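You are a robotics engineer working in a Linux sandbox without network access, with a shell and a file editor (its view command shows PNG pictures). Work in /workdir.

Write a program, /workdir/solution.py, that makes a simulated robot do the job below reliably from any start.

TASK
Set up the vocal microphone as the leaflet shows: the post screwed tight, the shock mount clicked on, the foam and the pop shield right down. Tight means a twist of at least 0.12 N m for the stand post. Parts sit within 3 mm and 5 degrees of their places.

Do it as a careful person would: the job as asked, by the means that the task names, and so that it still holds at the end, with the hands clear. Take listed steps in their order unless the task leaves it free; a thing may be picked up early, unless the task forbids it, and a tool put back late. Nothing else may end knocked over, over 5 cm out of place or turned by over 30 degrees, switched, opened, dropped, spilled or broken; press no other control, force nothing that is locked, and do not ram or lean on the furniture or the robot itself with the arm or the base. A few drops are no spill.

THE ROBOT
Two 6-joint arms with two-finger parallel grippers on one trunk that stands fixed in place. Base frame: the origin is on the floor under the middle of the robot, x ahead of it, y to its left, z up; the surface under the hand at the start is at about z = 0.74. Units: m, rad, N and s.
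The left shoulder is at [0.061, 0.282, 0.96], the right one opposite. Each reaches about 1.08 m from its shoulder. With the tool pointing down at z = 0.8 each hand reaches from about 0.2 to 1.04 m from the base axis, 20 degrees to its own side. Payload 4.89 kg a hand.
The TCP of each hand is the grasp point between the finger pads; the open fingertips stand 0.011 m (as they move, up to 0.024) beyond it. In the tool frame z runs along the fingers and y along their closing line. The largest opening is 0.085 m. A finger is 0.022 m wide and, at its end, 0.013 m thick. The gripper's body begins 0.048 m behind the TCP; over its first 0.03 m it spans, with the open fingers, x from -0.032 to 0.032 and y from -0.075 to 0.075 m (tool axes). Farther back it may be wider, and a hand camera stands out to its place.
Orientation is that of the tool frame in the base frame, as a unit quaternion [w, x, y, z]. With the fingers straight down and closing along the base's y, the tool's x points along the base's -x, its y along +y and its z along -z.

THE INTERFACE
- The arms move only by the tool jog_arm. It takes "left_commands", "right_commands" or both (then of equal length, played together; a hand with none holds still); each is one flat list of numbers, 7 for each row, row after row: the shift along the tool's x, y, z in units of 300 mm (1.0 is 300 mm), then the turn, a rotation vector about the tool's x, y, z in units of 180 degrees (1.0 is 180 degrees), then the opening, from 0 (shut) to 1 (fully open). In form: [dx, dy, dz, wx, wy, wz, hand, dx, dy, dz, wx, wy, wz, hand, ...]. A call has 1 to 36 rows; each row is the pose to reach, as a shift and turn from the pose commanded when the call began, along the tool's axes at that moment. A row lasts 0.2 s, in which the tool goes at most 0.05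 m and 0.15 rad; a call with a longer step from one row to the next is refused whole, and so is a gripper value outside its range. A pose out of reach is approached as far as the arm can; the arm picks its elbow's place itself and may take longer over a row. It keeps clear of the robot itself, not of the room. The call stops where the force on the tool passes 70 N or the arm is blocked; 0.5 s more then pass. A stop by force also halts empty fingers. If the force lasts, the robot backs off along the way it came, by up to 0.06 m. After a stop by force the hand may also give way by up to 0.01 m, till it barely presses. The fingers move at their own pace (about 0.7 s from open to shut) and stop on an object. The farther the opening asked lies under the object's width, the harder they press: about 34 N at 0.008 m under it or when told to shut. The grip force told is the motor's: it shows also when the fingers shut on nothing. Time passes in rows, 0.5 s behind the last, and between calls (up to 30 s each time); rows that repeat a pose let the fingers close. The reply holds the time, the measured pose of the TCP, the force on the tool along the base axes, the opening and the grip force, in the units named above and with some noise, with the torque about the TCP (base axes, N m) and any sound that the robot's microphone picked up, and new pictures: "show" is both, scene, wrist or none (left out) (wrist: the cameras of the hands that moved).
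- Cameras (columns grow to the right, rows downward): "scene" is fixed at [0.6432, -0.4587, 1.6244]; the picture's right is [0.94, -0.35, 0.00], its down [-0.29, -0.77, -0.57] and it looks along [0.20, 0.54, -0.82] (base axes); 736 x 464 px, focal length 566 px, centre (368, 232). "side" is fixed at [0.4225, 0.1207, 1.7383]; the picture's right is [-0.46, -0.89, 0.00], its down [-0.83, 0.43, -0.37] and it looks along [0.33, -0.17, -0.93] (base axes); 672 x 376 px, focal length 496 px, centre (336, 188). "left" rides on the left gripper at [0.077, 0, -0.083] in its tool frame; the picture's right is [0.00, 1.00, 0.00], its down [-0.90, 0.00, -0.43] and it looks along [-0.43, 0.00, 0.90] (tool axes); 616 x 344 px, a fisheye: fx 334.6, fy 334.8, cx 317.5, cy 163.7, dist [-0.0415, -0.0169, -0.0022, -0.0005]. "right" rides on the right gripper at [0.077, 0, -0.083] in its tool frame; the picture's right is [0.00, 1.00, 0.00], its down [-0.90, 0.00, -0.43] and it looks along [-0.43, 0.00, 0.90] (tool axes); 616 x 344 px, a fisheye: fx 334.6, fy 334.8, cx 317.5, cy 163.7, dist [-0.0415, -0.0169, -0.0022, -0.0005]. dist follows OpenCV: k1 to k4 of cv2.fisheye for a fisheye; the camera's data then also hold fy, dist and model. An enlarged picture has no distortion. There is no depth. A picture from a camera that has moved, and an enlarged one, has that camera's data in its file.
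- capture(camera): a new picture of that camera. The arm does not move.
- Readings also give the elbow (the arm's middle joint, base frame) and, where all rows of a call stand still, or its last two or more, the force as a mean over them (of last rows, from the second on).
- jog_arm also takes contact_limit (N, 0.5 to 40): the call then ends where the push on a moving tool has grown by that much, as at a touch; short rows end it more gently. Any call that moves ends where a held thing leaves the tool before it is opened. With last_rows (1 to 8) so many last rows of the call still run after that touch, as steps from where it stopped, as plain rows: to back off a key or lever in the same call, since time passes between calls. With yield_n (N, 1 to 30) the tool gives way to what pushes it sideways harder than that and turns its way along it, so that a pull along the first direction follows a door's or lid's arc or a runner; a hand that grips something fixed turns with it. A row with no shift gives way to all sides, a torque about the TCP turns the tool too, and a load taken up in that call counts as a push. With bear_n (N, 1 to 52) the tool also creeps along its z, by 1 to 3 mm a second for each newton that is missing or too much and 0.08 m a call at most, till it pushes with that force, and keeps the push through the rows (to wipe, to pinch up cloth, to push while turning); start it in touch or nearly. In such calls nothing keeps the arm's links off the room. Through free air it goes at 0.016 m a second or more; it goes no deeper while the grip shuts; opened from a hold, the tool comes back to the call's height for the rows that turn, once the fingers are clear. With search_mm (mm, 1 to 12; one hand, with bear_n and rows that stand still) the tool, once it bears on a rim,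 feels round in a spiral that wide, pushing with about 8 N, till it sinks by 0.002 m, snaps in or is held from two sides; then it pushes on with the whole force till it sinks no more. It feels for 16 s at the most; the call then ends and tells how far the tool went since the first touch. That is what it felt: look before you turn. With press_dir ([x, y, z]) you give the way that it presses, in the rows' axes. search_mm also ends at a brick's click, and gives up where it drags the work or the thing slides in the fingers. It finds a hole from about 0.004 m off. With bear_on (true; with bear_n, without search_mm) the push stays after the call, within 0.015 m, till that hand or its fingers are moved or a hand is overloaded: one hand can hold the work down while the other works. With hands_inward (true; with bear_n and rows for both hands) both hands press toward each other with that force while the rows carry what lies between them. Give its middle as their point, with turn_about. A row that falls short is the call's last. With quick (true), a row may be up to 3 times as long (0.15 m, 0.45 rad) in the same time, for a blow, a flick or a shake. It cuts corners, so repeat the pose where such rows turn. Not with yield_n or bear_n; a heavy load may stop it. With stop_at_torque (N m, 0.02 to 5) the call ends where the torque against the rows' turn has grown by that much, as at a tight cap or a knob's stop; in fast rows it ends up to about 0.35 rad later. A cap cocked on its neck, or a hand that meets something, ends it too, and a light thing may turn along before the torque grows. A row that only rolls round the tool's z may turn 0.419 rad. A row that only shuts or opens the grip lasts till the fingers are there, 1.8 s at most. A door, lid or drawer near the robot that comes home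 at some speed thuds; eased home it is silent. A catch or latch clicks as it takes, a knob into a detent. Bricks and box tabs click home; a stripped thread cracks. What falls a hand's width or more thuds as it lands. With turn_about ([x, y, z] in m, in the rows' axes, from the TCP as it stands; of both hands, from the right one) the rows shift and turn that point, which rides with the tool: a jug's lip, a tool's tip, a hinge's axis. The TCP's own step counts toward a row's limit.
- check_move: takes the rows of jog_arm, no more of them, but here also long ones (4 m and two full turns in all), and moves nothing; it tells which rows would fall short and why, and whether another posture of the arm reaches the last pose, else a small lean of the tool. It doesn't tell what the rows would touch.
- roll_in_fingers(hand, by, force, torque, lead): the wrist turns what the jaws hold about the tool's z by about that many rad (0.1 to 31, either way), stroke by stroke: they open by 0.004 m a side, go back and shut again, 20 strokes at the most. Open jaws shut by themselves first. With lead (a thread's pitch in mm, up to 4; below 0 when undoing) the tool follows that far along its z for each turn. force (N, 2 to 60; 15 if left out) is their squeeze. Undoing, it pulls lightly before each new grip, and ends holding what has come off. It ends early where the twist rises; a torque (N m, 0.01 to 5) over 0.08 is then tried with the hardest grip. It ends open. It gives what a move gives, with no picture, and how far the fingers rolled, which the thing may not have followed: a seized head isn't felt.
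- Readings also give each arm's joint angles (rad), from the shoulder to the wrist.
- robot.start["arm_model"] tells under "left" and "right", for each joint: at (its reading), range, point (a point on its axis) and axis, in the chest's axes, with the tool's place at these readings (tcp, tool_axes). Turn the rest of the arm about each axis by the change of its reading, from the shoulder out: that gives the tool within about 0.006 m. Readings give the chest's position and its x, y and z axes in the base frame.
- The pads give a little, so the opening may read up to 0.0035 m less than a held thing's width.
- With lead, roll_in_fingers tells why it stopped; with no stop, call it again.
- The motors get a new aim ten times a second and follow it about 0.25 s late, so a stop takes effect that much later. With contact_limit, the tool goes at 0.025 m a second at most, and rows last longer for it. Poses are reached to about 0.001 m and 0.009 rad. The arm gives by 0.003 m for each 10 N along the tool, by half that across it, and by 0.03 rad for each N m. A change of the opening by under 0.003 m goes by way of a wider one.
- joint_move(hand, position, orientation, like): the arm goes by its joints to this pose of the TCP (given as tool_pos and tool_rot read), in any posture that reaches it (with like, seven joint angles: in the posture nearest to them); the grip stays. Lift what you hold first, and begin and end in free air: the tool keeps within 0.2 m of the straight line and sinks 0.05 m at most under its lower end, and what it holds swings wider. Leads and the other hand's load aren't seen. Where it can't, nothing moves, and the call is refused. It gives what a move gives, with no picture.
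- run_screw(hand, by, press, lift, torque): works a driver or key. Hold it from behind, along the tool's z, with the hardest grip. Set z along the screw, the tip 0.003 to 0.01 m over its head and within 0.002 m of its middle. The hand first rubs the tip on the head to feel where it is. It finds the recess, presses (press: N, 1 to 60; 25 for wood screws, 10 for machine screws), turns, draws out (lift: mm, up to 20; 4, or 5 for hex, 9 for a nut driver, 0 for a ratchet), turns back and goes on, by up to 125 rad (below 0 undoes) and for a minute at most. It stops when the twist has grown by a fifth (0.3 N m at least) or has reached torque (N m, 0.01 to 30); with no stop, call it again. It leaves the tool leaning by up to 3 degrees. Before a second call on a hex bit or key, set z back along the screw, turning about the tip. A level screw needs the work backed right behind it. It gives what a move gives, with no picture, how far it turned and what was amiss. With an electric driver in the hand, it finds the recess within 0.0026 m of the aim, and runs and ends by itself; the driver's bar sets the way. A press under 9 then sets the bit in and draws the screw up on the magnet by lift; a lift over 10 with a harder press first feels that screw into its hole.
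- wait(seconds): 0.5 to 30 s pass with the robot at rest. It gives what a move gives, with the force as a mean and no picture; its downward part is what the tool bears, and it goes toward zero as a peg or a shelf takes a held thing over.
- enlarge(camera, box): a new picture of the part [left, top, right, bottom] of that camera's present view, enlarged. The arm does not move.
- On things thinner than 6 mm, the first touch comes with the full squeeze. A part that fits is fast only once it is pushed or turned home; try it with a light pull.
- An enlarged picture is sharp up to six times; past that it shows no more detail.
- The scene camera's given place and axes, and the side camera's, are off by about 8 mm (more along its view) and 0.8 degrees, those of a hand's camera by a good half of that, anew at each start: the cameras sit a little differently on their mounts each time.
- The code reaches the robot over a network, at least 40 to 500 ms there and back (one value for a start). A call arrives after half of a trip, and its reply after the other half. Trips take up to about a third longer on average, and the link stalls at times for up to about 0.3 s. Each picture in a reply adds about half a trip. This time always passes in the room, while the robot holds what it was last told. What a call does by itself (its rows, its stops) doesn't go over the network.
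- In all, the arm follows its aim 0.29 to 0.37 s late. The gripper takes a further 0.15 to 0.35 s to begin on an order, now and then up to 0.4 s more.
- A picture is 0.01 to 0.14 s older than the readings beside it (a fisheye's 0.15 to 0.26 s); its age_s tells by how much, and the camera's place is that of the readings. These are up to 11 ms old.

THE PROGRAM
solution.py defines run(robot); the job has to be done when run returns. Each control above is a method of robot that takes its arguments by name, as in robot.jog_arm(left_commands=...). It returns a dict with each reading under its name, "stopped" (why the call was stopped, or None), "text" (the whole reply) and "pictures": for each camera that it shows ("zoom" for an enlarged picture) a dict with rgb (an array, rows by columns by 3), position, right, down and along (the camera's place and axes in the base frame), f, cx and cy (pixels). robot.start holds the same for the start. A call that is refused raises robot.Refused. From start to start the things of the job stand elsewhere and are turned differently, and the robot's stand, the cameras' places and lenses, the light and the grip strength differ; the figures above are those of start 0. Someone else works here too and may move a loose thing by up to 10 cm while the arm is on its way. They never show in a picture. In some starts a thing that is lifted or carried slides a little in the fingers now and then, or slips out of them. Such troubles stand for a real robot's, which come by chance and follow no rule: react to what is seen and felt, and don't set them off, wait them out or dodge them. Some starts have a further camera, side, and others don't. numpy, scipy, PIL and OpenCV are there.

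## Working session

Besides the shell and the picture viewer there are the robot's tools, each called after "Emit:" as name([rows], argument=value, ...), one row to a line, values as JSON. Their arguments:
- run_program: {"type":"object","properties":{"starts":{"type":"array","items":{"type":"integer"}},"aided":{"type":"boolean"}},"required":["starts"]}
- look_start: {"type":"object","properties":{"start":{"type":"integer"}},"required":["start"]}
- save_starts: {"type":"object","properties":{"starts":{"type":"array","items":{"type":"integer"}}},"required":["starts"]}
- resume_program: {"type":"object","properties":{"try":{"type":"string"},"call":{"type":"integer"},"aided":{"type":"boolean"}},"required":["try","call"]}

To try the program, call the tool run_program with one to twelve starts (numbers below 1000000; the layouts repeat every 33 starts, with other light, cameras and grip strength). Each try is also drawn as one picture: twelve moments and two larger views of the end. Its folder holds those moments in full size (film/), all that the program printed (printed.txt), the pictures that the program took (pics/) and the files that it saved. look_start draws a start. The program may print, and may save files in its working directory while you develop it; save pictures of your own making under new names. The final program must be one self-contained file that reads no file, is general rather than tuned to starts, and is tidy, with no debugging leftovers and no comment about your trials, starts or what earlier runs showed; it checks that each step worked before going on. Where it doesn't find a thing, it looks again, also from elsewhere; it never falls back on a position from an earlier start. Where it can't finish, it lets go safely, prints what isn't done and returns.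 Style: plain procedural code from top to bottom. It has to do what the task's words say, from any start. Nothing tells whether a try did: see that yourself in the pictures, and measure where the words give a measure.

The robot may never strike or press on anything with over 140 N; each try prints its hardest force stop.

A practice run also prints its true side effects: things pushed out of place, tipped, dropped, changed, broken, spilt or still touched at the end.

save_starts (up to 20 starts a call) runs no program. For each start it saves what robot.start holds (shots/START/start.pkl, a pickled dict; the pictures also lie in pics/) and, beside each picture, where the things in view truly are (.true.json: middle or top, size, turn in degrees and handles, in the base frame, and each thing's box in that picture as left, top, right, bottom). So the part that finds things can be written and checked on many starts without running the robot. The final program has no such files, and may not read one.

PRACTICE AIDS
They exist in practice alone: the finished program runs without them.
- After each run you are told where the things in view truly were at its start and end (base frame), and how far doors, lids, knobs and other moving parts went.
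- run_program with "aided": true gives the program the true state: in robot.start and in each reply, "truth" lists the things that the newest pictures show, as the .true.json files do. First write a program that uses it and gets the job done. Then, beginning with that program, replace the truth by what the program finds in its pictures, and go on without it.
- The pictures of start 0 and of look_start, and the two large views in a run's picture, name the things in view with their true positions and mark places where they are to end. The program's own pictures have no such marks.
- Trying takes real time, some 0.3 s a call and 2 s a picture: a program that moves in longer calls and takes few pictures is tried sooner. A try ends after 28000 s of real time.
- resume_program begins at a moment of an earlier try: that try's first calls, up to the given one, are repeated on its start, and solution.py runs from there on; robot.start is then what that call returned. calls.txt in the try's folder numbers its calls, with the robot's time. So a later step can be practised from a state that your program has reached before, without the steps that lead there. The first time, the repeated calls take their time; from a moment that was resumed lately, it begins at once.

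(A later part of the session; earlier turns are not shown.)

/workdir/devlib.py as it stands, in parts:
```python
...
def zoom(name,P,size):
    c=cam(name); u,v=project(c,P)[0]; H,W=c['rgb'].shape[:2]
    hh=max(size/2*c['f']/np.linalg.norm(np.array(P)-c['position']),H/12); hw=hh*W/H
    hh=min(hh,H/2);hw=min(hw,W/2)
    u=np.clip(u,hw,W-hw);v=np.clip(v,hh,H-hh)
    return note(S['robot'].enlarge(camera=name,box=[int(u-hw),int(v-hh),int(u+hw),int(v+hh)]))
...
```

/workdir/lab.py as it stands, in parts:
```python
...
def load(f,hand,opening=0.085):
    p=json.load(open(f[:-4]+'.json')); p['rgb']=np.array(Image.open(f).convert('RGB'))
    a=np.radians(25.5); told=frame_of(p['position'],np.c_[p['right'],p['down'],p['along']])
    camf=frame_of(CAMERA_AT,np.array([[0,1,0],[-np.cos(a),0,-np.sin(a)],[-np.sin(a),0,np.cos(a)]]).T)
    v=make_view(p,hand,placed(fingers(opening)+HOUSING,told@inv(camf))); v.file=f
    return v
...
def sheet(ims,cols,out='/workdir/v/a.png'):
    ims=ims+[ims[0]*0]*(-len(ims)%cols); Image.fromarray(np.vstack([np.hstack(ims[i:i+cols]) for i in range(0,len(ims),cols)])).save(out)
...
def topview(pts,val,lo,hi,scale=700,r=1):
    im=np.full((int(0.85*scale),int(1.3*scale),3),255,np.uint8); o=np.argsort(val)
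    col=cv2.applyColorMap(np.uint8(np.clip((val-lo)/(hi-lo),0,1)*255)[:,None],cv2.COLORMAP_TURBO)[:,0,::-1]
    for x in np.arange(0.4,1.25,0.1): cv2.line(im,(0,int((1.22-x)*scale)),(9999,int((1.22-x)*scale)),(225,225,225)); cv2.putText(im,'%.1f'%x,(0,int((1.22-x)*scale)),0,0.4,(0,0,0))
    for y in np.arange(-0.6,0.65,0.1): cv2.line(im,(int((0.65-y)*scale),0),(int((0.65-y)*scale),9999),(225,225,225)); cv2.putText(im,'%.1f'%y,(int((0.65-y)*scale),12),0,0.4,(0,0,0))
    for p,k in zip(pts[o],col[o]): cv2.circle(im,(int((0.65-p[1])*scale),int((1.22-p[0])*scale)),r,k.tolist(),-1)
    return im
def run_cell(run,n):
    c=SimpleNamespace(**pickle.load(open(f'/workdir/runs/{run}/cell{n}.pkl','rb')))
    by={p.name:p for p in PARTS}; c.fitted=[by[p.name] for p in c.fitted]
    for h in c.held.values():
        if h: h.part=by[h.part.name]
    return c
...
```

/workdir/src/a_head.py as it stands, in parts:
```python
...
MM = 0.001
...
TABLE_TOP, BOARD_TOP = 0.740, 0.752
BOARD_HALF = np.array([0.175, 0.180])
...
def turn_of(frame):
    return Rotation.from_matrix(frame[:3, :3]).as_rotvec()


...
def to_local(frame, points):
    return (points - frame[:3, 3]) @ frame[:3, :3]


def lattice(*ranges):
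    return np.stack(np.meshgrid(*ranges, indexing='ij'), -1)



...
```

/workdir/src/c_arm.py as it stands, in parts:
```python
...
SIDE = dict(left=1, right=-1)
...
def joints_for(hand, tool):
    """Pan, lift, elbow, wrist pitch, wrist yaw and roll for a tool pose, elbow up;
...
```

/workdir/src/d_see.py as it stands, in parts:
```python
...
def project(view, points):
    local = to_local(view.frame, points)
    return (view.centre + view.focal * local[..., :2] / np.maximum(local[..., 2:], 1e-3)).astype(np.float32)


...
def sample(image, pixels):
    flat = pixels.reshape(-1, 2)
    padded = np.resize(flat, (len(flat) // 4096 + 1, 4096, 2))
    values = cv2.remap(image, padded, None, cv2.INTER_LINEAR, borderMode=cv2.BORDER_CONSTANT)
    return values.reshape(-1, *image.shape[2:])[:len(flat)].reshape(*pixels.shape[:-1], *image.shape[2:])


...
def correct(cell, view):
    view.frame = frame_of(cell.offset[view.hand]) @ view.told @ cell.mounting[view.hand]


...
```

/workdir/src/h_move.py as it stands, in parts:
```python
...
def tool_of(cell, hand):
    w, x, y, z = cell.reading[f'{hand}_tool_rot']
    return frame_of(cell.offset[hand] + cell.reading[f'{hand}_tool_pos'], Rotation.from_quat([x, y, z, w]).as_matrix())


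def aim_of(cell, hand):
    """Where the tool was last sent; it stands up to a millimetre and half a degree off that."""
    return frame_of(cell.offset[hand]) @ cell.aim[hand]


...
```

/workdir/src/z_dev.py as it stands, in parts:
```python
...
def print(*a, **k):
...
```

View /workdir/v/a.png

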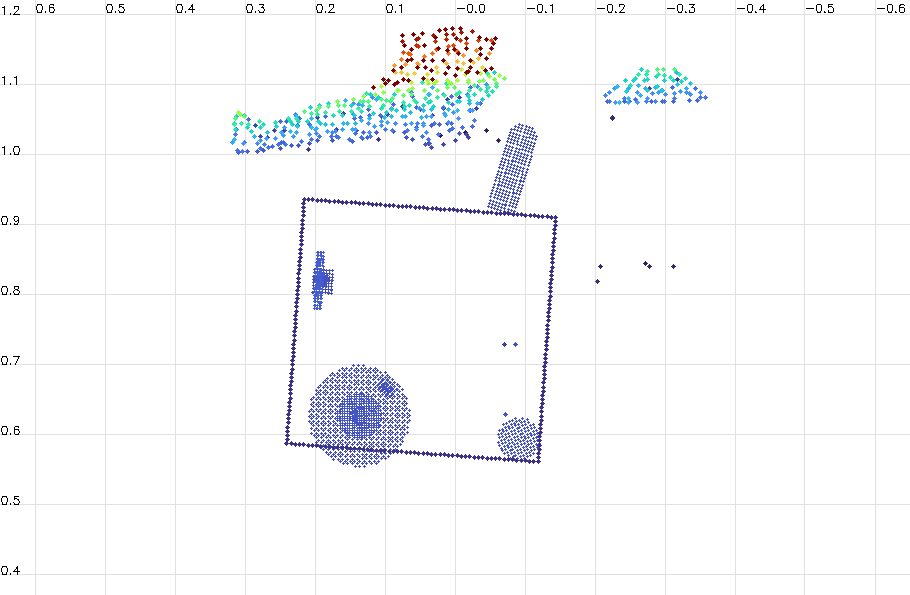

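```bash
cd /workdir; awk '$2>285 && $2<305' runs/026_start37/calls.txt | tr '\n' ';'; cat > t3.py <<'E'
from lab import *
for n in (1,2):
  c=run_cell('026_start37',n)
  for h in SIDE:
    print(n,h,tool_of(c,h)[:3,3],aim_of(c,h)[:3,3],turn_of(inv(aim_of(c,h))@tool_of(c,h)),joints_for(h,tool_of(c,h)),c.reading[f'{h}_joint angles'])
  print(c.reading['text'][:300])
ims=[]
for s in (33,37,47,54,55,59):
  c=run_cell(f'026_start{s}',1); ims.append(topview(c.clutter,c.clutter[:,2],0.74,1.0,scale=480,r=2))
sheet(ims,3)
E
python t3.py
```

```text
104 286.6 s jog_arm;105 286.9 s enlarge;106 287.3 s enlarge;107 296.6 s jog_arm;108 298.7 s jog_arm;109 301.1 s jog_arm;1 left [0.513 0.11  0.876] [0.513 0.11  0.876] [-0.001 -0.     0.001] [-0.661  0.625  2.248  3.673  0.811 -0.587] [0.661, 0.623, 0.0, 2.253, 3.676, 2.332, 0.588]
1 right [0.624 0.137 0.876] [0.624 0.137 0.876] [-0. -0.  0.] [ 0.609  0.824  1.088  1.914  1.569 -0.817] [0.607, 0.826, 0.0, 1.084, 1.911, 1.569, -0.819]
time_s: 286.6
left_tool_pos: [0.5113, 0.1102, 0.8763]
left_tool_rot: [0.493, -0.113, 0.86, 0.066]
left_wrist_force: [-0.6, 0.6, -0.2]
left_mean force: [0.62, 0.3, 0.22]
left_ft_torque: [0.01, -0.05, 0.0]
left_opening: 0.0851
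left_grip_force: 0.1
left_joint angles: [0.661, 0.623, 0.0, 2.253, 3.676, 2
2 left [ 0.174 -0.066  0.803] [ 0.174 -0.066  0.803] [0. 0. 0.] [-1.138  0.479  2.452  3.485  1.434 -0.735] [1.141, 0.478, 0.0, 2.454, 3.489, 1.71, 0.737]
2 right [0.624 0.137 0.876] [0.624 0.137 0.876] [-0. -0.  0.] [ 0.609  0.824  1.088  1.914  1.569 -0.817] [0.607, 0.826, 0.0, 1.084, 1.911, 1.571, -0.819]
time_s: 296.6
left_tool_pos: [0.1721, -0.0657, 0.8031]
left_tool_rot: [0.215, 0.174, 0.944, -0.181]
left_wrist_force: [-0.8, 1.7, 0.6]
left_ft_torque: [0.02, 0.03, -0.02]
left_opening: 0.0851
left_grip_force: 0.0
left_joint angles: [1.141, 0.478, 0.0, 2.454, 3.489, 1.71, 0.737]
left_elbow: [0.134, 0
```

View /workdir/v/a.png

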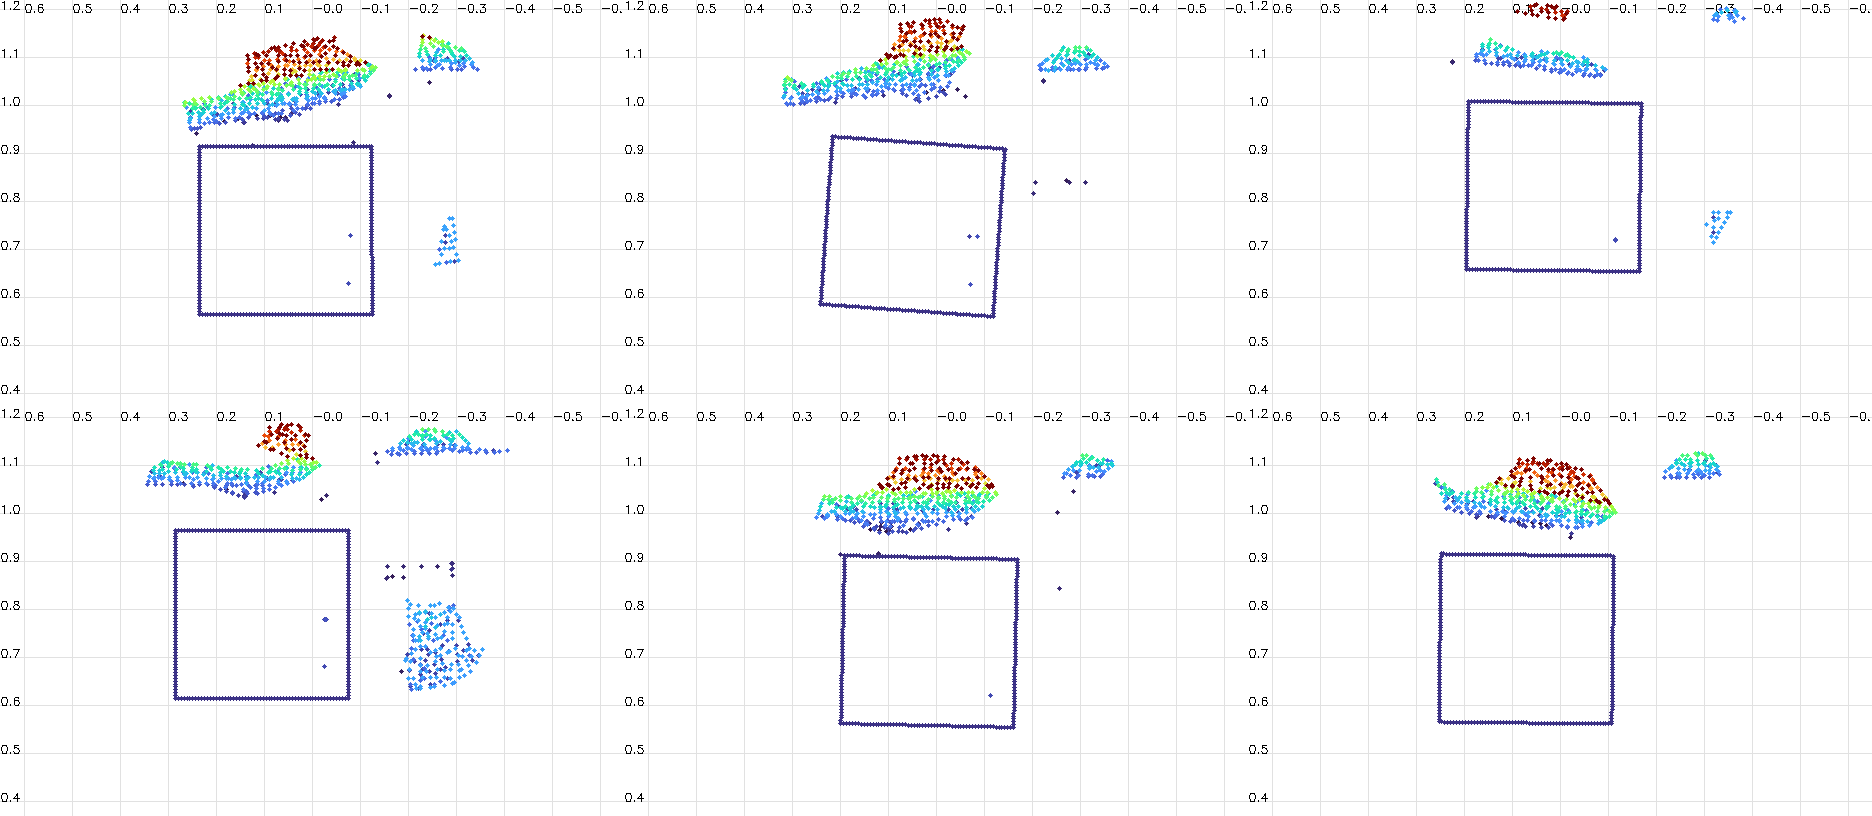

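```bash
cd /workdir; cat >> lab.py <<'E'
def first_survey(run,c):
    fs=sorted(glob.glob(f'/workdir/runs/{run}/pics/*zoom.png'))[:12]
    V=[load(f,'right' if i<6 else 'left') for i,f in enumerate(fs)]
    for v in V: correct(c,v)
    return V
E
cat > t3.py <<'E'
from lab import *
def covered_table(cell, views):
    step=5*MM
    plane = lattice(np.arange(0.4,1.2,step), np.arange(-0.65,0.7,step), [TABLE_TOP])[:, :, 0]
    beyond = (np.abs(to_local(cell.board, plane)[..., :2]) - BOARD_HALF).max(-1)
    bare, count = 0, 0
    for view in views:
        pixels = project(view, plane)
        seen, tone = sample(view.mask, pixels) > 0.99, sample(cv2.GaussianBlur(view.tone,(0,0),2), pixels)
        rim = seen & (beyond > 0.01) & (beyond < 0.06)
        if rim.sum() > 200:
            tone = tone - np.median(tone[rim], axis=0)
            bare = bare + (seen & (np.ptp(tone, axis=2) < 0.16) & (np.abs(tone.mean(2)) < 0.45))
            count = count + seen
    raw=(bare <= 0.2*count) & (beyond > 0.01)
    covered = ndimage.binary_opening(ndimage.binary_closing(raw,np.ones((2,2))), np.ones((7, 7)))
    return plane,bare/np.maximum(count,1),covered,count
ims=[]
for R in ['026_start%d'%s for s in (33,37,47,54,55,59)]+['025_start36','025_start44']:
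  c=run_cell(R,1); V=first_survey(R,c); plane,f,cov,n=covered_table(c,V)
  im=np.dstack([f*255,f*255,np.where(n>0,f*255,120)]); im[cov,0]=255
  ims.append(cv2.resize(im[::-1,::-1].astype(np.uint8),None,fx=2,fy=2,interpolation=0))
sheet(ims,3)
E
python t3.py
```

```text
(no output)
```

View /workdir/v/a.png

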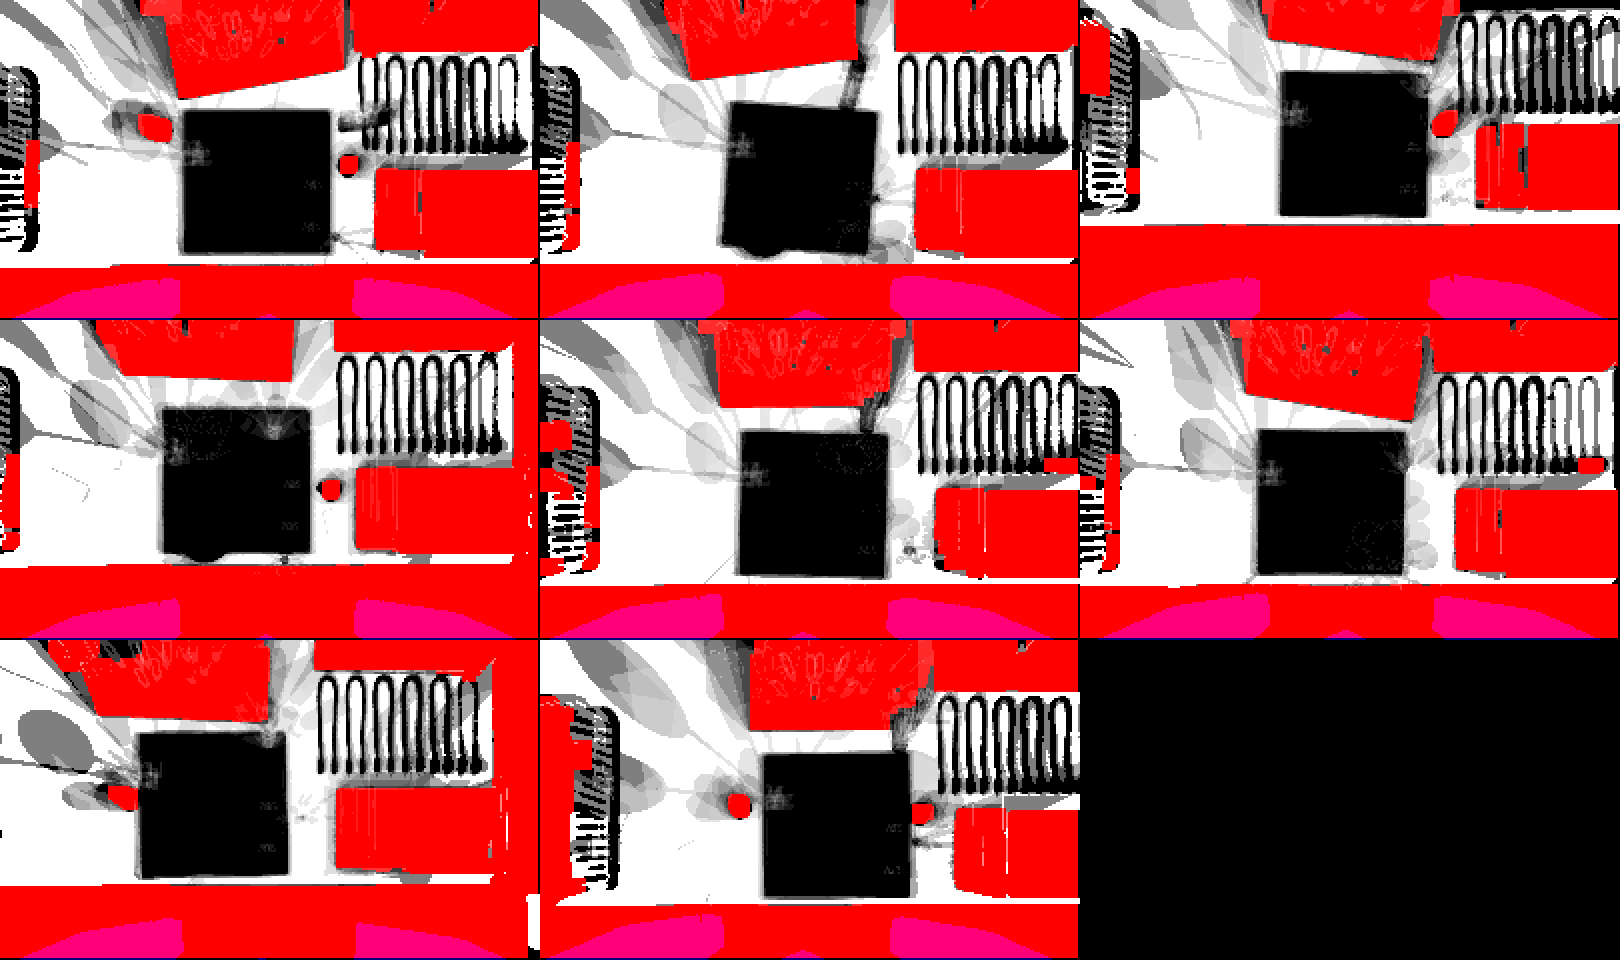

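```bash
cd /workdir && ls && wc -l src/*.py && cat src/a_head.py src/b_shapes.py src/c_arm.py
```

```text
__pycache__
build.py
cal7.npy
cell1.pkl
cell33.pkl
cell35.pkl
devlib.py
ed.py
fit0.py
grid.py
grid1.pkl
grid17.pkl
kin.py
lab.py
lst.py
mont.py
off.py
pics
pics.py
rect.py
rep.py
runs
shots
solution.py
src
start0
t.py
t2.py
t3.py
t4.py
v
   94 src/a_head.py
  168 src/b_shapes.py
   73 src/c_arm.py
  139 src/d_see.py
   60 src/e_fit.py
  132 src/f_search.py
   44 src/g_clutter.py
  162 src/h_move.py
  142 src/i_look.py
  123 src/j_grasp.py
  222 src/k_mate.py
   99 src/m_run.py
   23 src/z_dev.py
 1481 total
"""Sets up the vocal microphone: post, shock mount, microphone, foam and pop shield.

The hand cameras are calibrated on the grid of the work board, and the parts are found by
matching their shapes to the pictures. For each part one hand works while the other watches.
"""
from itertools import combinations, product
from types import SimpleNamespace

import cv2
import numpy as np
from numpy.linalg import inv, norm
from scipy import ndimage
from scipy.spatial import cKDTree
from scipy.spatial.distance import cdist
from scipy.spatial.transform import Rotation

MM = 0.001
DEGREE = np.pi / 180
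UP = np.array([0.0, 0.0, 1.0])
TABLE_TOP, BOARD_TOP = 0.740, 0.752
BOARD_HALF = np.array([0.175, 0.180])
GRID_PITCH = 0.05
WORK_LOW, WORK_HIGH = np.array([0.46, -0.48]), np.array([1.10, 0.54])


class Trouble(Exception):
    """A step did not go as planned."""


# ---------------------------------------------------------------- frames

def unit(v):
    return v / np.maximum(norm(v, axis=-1, keepdims=True), 1e-12)


def frame_of(position=(0, 0, 0), axes=np.eye(3)):
    frame = np.eye(4)
    frame[:3, :3], frame[:3, 3] = axes, position
    return frame


def motion(shift=(0, 0, 0), turn=(0, 0, 0)):
    return frame_of(shift, cv2.Rodrigues(np.array(turn, float))[0])


def spun(angle):
    return motion(turn=UP * angle)


def raised(frame, height):
    return frame_of(UP * height) @ frame


def backed(frame, distance):
    return frame @ frame_of(-UP * distance)


def turn_of(frame):
    return Rotation.from_matrix(frame[:3, :3]).as_rotvec()


def tilt_of(frame):
    return np.arccos(np.clip(frame[2, 2], -1, 1))


def along_axis(position, axis):
    """A frame with the given z axis, whose x axis points as far up as it can."""
    x = UP - axis * axis[2] if abs(axis[2]) < 0.9999 else np.array([1.0, 0, 0]) - axis * axis[0]
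    return frame_of(position, np.c_[unit(x), np.cross(axis, unit(x)), axis])


def to_world(frame, points):
    return points @ frame[:3, :3].T + frame[:3, 3]


def to_local(frame, points):
    return (points - frame[:3, 3]) @ frame[:3, :3]


def lattice(*ranges):
    return np.stack(np.meshgrid(*ranges, indexing='ij'), -1)



def directions(count):
    """Directions spread evenly over the sphere."""
    z = 1 - 2 * (np.arange(count) + 0.5) / count
    angle = np.arange(count) * np.pi * (3 - np.sqrt(5))
    return np.c_[np.sqrt(1 - z * z) * np.cos(angle), np.sqrt(1 - z * z) * np.sin(angle), z]


def level_directions(count):
    angle = np.arange(count) * 2 * np.pi / count
    return np.c_[np.cos(angle), np.sin(angle), 0 * angle]

# ---------------------------------------------------------------- shapes

def turned(outline, creases=(), frame=np.eye(4)):
    """A solid of revolution from its (radius, height) outline in mm, bottom first.
    The corners numbered in creases show as lines."""
    outline = np.array(outline, float)
    radius, low, high = outline[:, 0].max(), outline[:, 1].min(), outline[:, 1].max()
    section = np.float32(np.r_[outline, outline[::-1] * [-1, 1]])
    depth = [[-cv2.pointPolygonTest(section, (r, z), True) for r in np.arange(radius + 30)]
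             for z in np.arange(low - 30, high + 30)]
    return SimpleNamespace(outline=outline * MM, creases=creases, depth=np.array(depth) * MM,
                           low=(low - 30) * MM, frame=frame, middle=UP * (low + high) / 2 * MM,
                           half=np.array([radius, radius, (high - low) / 2]) * MM)


def block(middle, size):
    """A box, in mm."""
    return SimpleNamespace(outline=None, frame=frame_of(np.array(middle) * MM), middle=np.zeros(3),
                           half=np.array(size) * MM / 2)


def placed(shape, frame):
    return [SimpleNamespace(**{**vars(piece), 'frame': frame @ piece.frame}) for piece in shape]


def corners_of(piece):
    if piece.outline is None:
        return to_world(piece.frame, lattice(*[(-1, 1)] * 3).reshape(-1, 3) * piece.half)
    return to_world(piece.frame, np.concatenate([r * level_directions(16) + z * UP for r, z in piece.outline]))


def distance_to(shape, points):
    """The signed distance from each point to the surface of a list of pieces."""
    result = np.ones(points.shape[:-1])
    for piece in shape:
        local = to_local(piece.frame, points)
        if piece.outline is None:
            over = np.abs(local) - piece.half
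            gap = norm(np.maximum(over, 0), axis=-1) + np.minimum(over.max(-1), 0)
        else:
            row, col = (local[..., 2] - piece.low) / MM, np.hypot(local[..., 0], local[..., 1]) / MM
            i, j = np.clip(row, 0, len(piece.depth) - 1), np.minimum(col, piece.depth.shape[1] - 1)
            gap = ndimage.map_coordinates(piece.depth, [i, j], order=1) + np.hypot(row - i, col - j) * MM
        result = np.minimum(result, gap)
    return result


def surface_points(shape, spacing=5 * MM):
    points = [np.zeros((0, 3))]
    for piece in shape:
        grid = lattice(*(np.linspace(-h, h, int(2 * h / spacing) + 2) for h in piece.half)).reshape(-1, 3)
        grid = to_world(piece.frame, grid + piece.middle)
        points.append(grid[np.abs(distance_to([piece], grid)) <= spacing / 2])
    return np.concatenate(points)


def ray_gap(shape, points, eye, start=1.5 * MM):
    """How closely the line from each point to the eye passes the shape; below zero it runs through it."""
    sight, length = unit(eye - points), norm(eye - points, axis=1)
    gap = np.ones(len(points))
    for piece in shape:
        radius, offset = norm(piece.half) + 3 * MM, to_world(piece.frame, piece.middle) - points
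        nearest = (offset * sight).sum(1)
        near = (norm(offset - sight * nearest[:, None], axis=1) < radius) & (nearest + radius > start)
        if near.any():
            first = np.maximum(nearest[near] - radius, start)
            steps = np.linspace(first, np.minimum(nearest[near] + radius, length[near]), 32)
            samples = points[near] + sight[near] * steps[..., None]
            gap[near] = np.minimum(gap[near], distance_to([piece], samples).min(0))
    return gap


def line_points(a, b, spacing):
    count = max(1, round(norm(b - a) / spacing))
    return a + np.outer((np.arange(count) + 0.5) / count, b - a), np.tile(unit(b - a), (count, 1))


def piece_lines(piece, eye, spacing):
    """Points and tangents of the lines that a piece may show to the eye, in its own frame."""
    if piece.outline is None:
        corners = np.unique(lattice(*[(-1, 1)] * 3).reshape(-1, 3) * piece.half + 0.0, axis=0)
        return [line_points(a, b, spacing) for a, b in combinations(corners, 2) if (a != b).sum() == 1]
    outline, lines = piece.outline, []
    normals = unit(np.diff(outline, axis=0)[:, ::-1] * [1, -1])
    bearing = np.arctan2(eye[1], eye[0])
    # A face of the outline looks at the eye where slope * cos(angle) exceeds its level.
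    slope, level = normals[:, 0] * np.hypot(*eye[:2]), (normals * (outline[:-1] - [0, eye[2]])).sum(1)
    for k, (radius, height) in enumerate(outline[:-1]):
        if abs(level[k]) < slope[k]:
            for angle in bearing + np.arccos(level[k] / slope[k]) * np.array([-1, 1]):
                a, b = (np.array([r * np.cos(angle), r * np.sin(angle), z]) for r, z in outline[k:k + 2])
                lines.append(line_points(a, b, spacing))
        if radius > 0:
            angles = np.linspace(0, 2 * np.pi, max(12, round(2 * np.pi * radius / spacing)), endpoint=False)
            before, after = (slope[face] * np.cos(angles) > level[face] for face in (k - 1, k))
            angles = bearing + angles[before | after if k in piece.creases else before != after]
            c, s = np.cos(angles), np.sin(angles)
            lines.append((np.c_[radius * c, radius * s, height + 0 * c], np.c_[-s, c, 0 * c]))
    return lines


def visible_edges(shape, eye, spacing):
    """The edge points of a shape that the eye sees, and their normals across the line of sight."""
    points, tangents = [], []
    for piece in shape:
        for p, t in piece_lines(piece, to_local(piece.frame, eye), spacing):
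            points.append(to_world(piece.frame, p))
            tangents.append(t @ piece.frame[:3, :3].T)
    points = np.concatenate(points)
    across = np.cross(np.concatenate(tangents), unit(eye - points))
    seen = (norm(across, axis=1) > 0.15) & (ray_gap(shape, points, eye) > -0.3 * MM)
    return points[seen], unit(across[seen])


# ---------------------------------------------------------------- the parts
#
# tint, tint_at: the kind of surface a part shows, and at what height. mark: a piece that tells its spin.
# sure: the share of its edges that the pictures must confirm. on, seat: what it goes on, and where.
# depth: how far it slides to get there. push: the force for that. top: where fingertips press it home.

def grip(height, width, pitches, stand_offs, facing=0, cost=0):
    """A way to hold a part: across its axis at a height, the tool pitched from straight down that axis."""
    return SimpleNamespace(height=height * MM, width=width * MM, pitches=np.array(pitches) * DEGREE,
                           stand_offs=np.array(stand_offs) * MM, facing=facing * DEGREE, cost=cost)


BASE = SimpleNamespace(
    name='base', tint='dark', tint_at=0.012, sure=0.6, on=None,
    shape=[turned([(0, 0), (70, 0), (70, 8), (68, 10.5), (55, 14), (35, 18.5), (14, 21), (4.6, 21), (4.6, 32),
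                   (3.8, 33), (0, 33)], creases=(9,)),
           block((-57, 0, 24.9), (15.5, 23, 17.8)), block((-57, 0, 33.8), (5.8, 11.8, 0))],
    mark=turned([(0, 16), (9.5, 16), (9.5, 34), (0, 34)], creases=(2,), frame=frame_of((-0.057, 0, 0))))
POST = SimpleNamespace(
    name='post', tint='metal', tint_at=0.038, sure=0.5, mark=None,
    shape=[turned([(0, 0), (11, 0), (11, 16), (8, 19), (8, 60), (4.9, 60), (4.9, 74.5), (3.6, 76), (0, 76)],
                  creases=(4,))],
    on=BASE, seat=frame_of((0, 0, 0.021)), depth=0.012, push=6, top=None,
    grips=[grip(46, 16, [0], [0]), grip(42, 16, [30, 45, 60, 75, 90, 105], [0, 8, 16], cost=1)])
MOUNT = SimpleNamespace(
    name='shock mount', tint='dark', tint_at=0.035, sure=0.55, mark=None,
    shape=[turned([(0, 0), (12, 0), (12, 18), (23, 21), (23, 31), (29.5, 31), (29.5, 43), (23, 43), (23, 52),
                   (19.5, 52), (19.5, 24), (0, 24)])],
    on=POST, seat=frame_of((0, 0, 0.06)), depth=0.016, push=18, top=(0.052, 0.03),
    grips=[grip(37, 59, range(0, 121, 15), [2, 9])])
MIC = SimpleNamespace(
    name='microphone', tint='dark', tint_at=0.1, sure=0.55, mark=None,
    shape=[turned([(0, 0), (17, 0), (19, 2), (19, 57), (19, 62), (19, 78), (19, 112), (16.5, 120), (11, 124.5),
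                   (0, 125.5)], creases=(3, 4, 5))],
    on=MOUNT, seat=frame_of((0, 0, 0.0232)), depth=0.028, push=6, top=(0.1255, 0.0),
    grips=[grip(95, 38, [0, 15, 30], [0]), grip(66, 38, range(45, 121, 15), [0, 8, 13])])
FOAM = SimpleNamespace(
    name='foam', tint='orange', tint_at=0.035, sure=0.6, mark=None,
    shape=[turned([(0, 55), (19.5, 55), (19.5, 0), (28, 0), (28, 55.5), (26.3, 61.5), (21, 66), (11, 68.3), (0, 69)],
                  creases=(2,))],
    on=MIC, seat=frame_of((0, 0, 0.071)), depth=0.055, push=6, top=(0.069, 0.0),
    grips=[grip(38, 56, range(0, 121, 15), [2, 9])])
NECK = turned([(0, 60), (3, 60), (3, 144), (0, 144)])
SHIELD = SimpleNamespace(
    name='pop shield', tint='dark', tint_at=0.0, sure=0.55, mark=NECK,
    shape=[turned([(0, -1), (35, -1), (35, -4), (40, -4), (40, 4), (35, 4), (35, 1), (0, 1)],
                  frame=motion((0, 0, 0.184), (0, np.pi / 2, 0))),
           NECK, block((0, 0, 41.8), (12.6, 15.4, 39.4)), block((0, 0, 11), (4, 11, 22))],
    on=BASE, seat=frame_of((-0.057, 0, 0.016)), depth=0.018, push=6, top=None,
    grips=[grip(184, 8, range(0, 91, 15), [35], facing=90), grip(46, 16, [60, 75, 90], [8, 19], cost=3),
           grip(46, 13.5, [60, 75, 90], [8, 19], facing=90, cost=3)])
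PARTS = [BASE, SHIELD, FOAM, MIC, MOUNT, POST]
STEPS = [POST, MOUNT, MIC, FOAM, SHIELD]

# ---------------------------------------------------------------- the arms

SIDE = dict(left=1, right=-1)
OTHER = dict(left='right', right='left')
UPPER_ARM, FOREARM, WRIST_SIDE, WRIST_STEP, WRIST_TO_TCP = 0.425, 0.3922, 0.1333, 0.0997, 0.2417
JOINT_LOW = np.array([-1.5, -0.9, 0.3, -0.6, 0.45, -2.9])
JOINT_HIGH = np.array([1.5, 1.7, 2.5, 4.2, 2.7, 2.9])
FULL_OPENING = 0.085
CAMERA_AT = np.array([0.077, 0, -0.083])
HOUSING = [block((0, 0, -72), (44, 156, 48)), block((0, 68, -42), (32, 18, 16)), block((0, -68, -42), (32, 18, 16)),
           turned([(0, -240), (40, -240), (40, -85), (32, -55), (0, -55)]), block((-45, 0, -107), (24, 44, 40))]
CAMERA_BOX = [block((70, 0, -103), (64, 46, 50))]


def cross(a, b):
    return np.array([a[1] * b[2] - a[2] * b[1], a[2] * b[0] - a[0] * b[2], a[0] * b[1] - a[1] * b[0]])


def shoulder_of(hand):
    return np.array([0.06, 0.42 * SIDE[hand], 0.96])


def joints_for(hand, tool):
    """Pan, lift, elbow, wrist pitch, wrist yaw and roll for a tool pose, elbow up;
    an elbow angle of zero means out of reach."""
    x, y, z = tool[:3, :3].T
    wrist = tool[:3, 3] - WRIST_TO_TCP * z - shoulder_of(hand)
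    pan = np.arctan2(wrist[1], wrist[0]) + SIDE[hand] * np.arcsin(min(1, WRIST_SIDE / norm(wrist[:2])))
    out, across = np.array([np.cos(pan), np.sin(pan), 0]), np.array([-np.sin(pan), np.cos(pan), 0])
    step = unit(cross(z, across))
    wrist = wrist - WRIST_STEP * step
    span = np.hypot(wrist @ out, wrist[2])
    elbow = np.arccos(np.clip((span ** 2 - UPPER_ARM ** 2 - FOREARM ** 2) / (2 * UPPER_ARM * FOREARM), -1, 1))
    lift = np.arctan2(wrist @ out, wrist[2]) - np.arctan2(FOREARM * np.sin(elbow), UPPER_ARM + FOREARM * np.cos(elbow))
    pitch = np.arctan2(step[2], step @ out) + lift + elbow
    return np.array([pan, lift, elbow, pitch, np.arccos(np.clip(z @ across, -1, 1)), np.arctan2(step @ y, -step @ x)])


def arm_chain(hand, joints):
    """The tool pose for joint angles, and the corners of the arm from the shoulder to the wrist."""
    pan, lift, elbow, pitch, yaw, roll = joints
    out, across = np.array([np.cos(pan), np.sin(pan), 0]), np.array([-np.sin(pan), np.cos(pan), 0])
    shoulder, inward = shoulder_of(hand), -SIDE[hand] * WRIST_SIDE * across
    bend = shoulder + UPPER_ARM * (np.sin(lift) * out + np.cos(lift) * UP)
    end = bend + FOREARM * (np.sin(lift + elbow) * out + np.cos(lift + elbow) * UP)
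    step = np.cos(pitch - lift - elbow) * out + np.sin(pitch - lift - elbow) * UP
    wrist = end + inward + WRIST_STEP * step
    z = np.cos(yaw) * across + np.sin(yaw) * cross(across, step)
    x = np.sin(roll) * cross(step, z) - np.cos(roll) * step
    tool = frame_of(wrist + WRIST_TO_TCP * z, np.array([x, cross(z, x), z]).T)
    return tool, np.array([shoulder + inward, bend + inward, bend, end, end + inward, wrist])


def joint_margin(joints):
    return min((joints - JOINT_LOW).min(), (JOINT_HIGH - joints).min())


def arm_balls(corners):
    """Centres of balls of 7 cm radius that cover an arm's links."""
    return np.concatenate([np.linspace(a, b, int(norm(b - a) / 0.06) + 2)[1:] for a, b in zip(corners, corners[1:])])


def tip_reach(opening):
    """How far the fingertips stand beyond the TCP."""
    return 0.024 - 0.013 * (opening / FULL_OPENING) ** 2


def fingers(opening):
    side, tip = opening / 2 / MM, tip_reach(opening) / MM
    return [piece for sign in (1, -1) for piece in (block((0, sign * (side + 6.5), tip - 22), (22, 13, 44)),
                                                    block((0, sign * (side + 17), tip - 54), (38, 32, 24)))]
```

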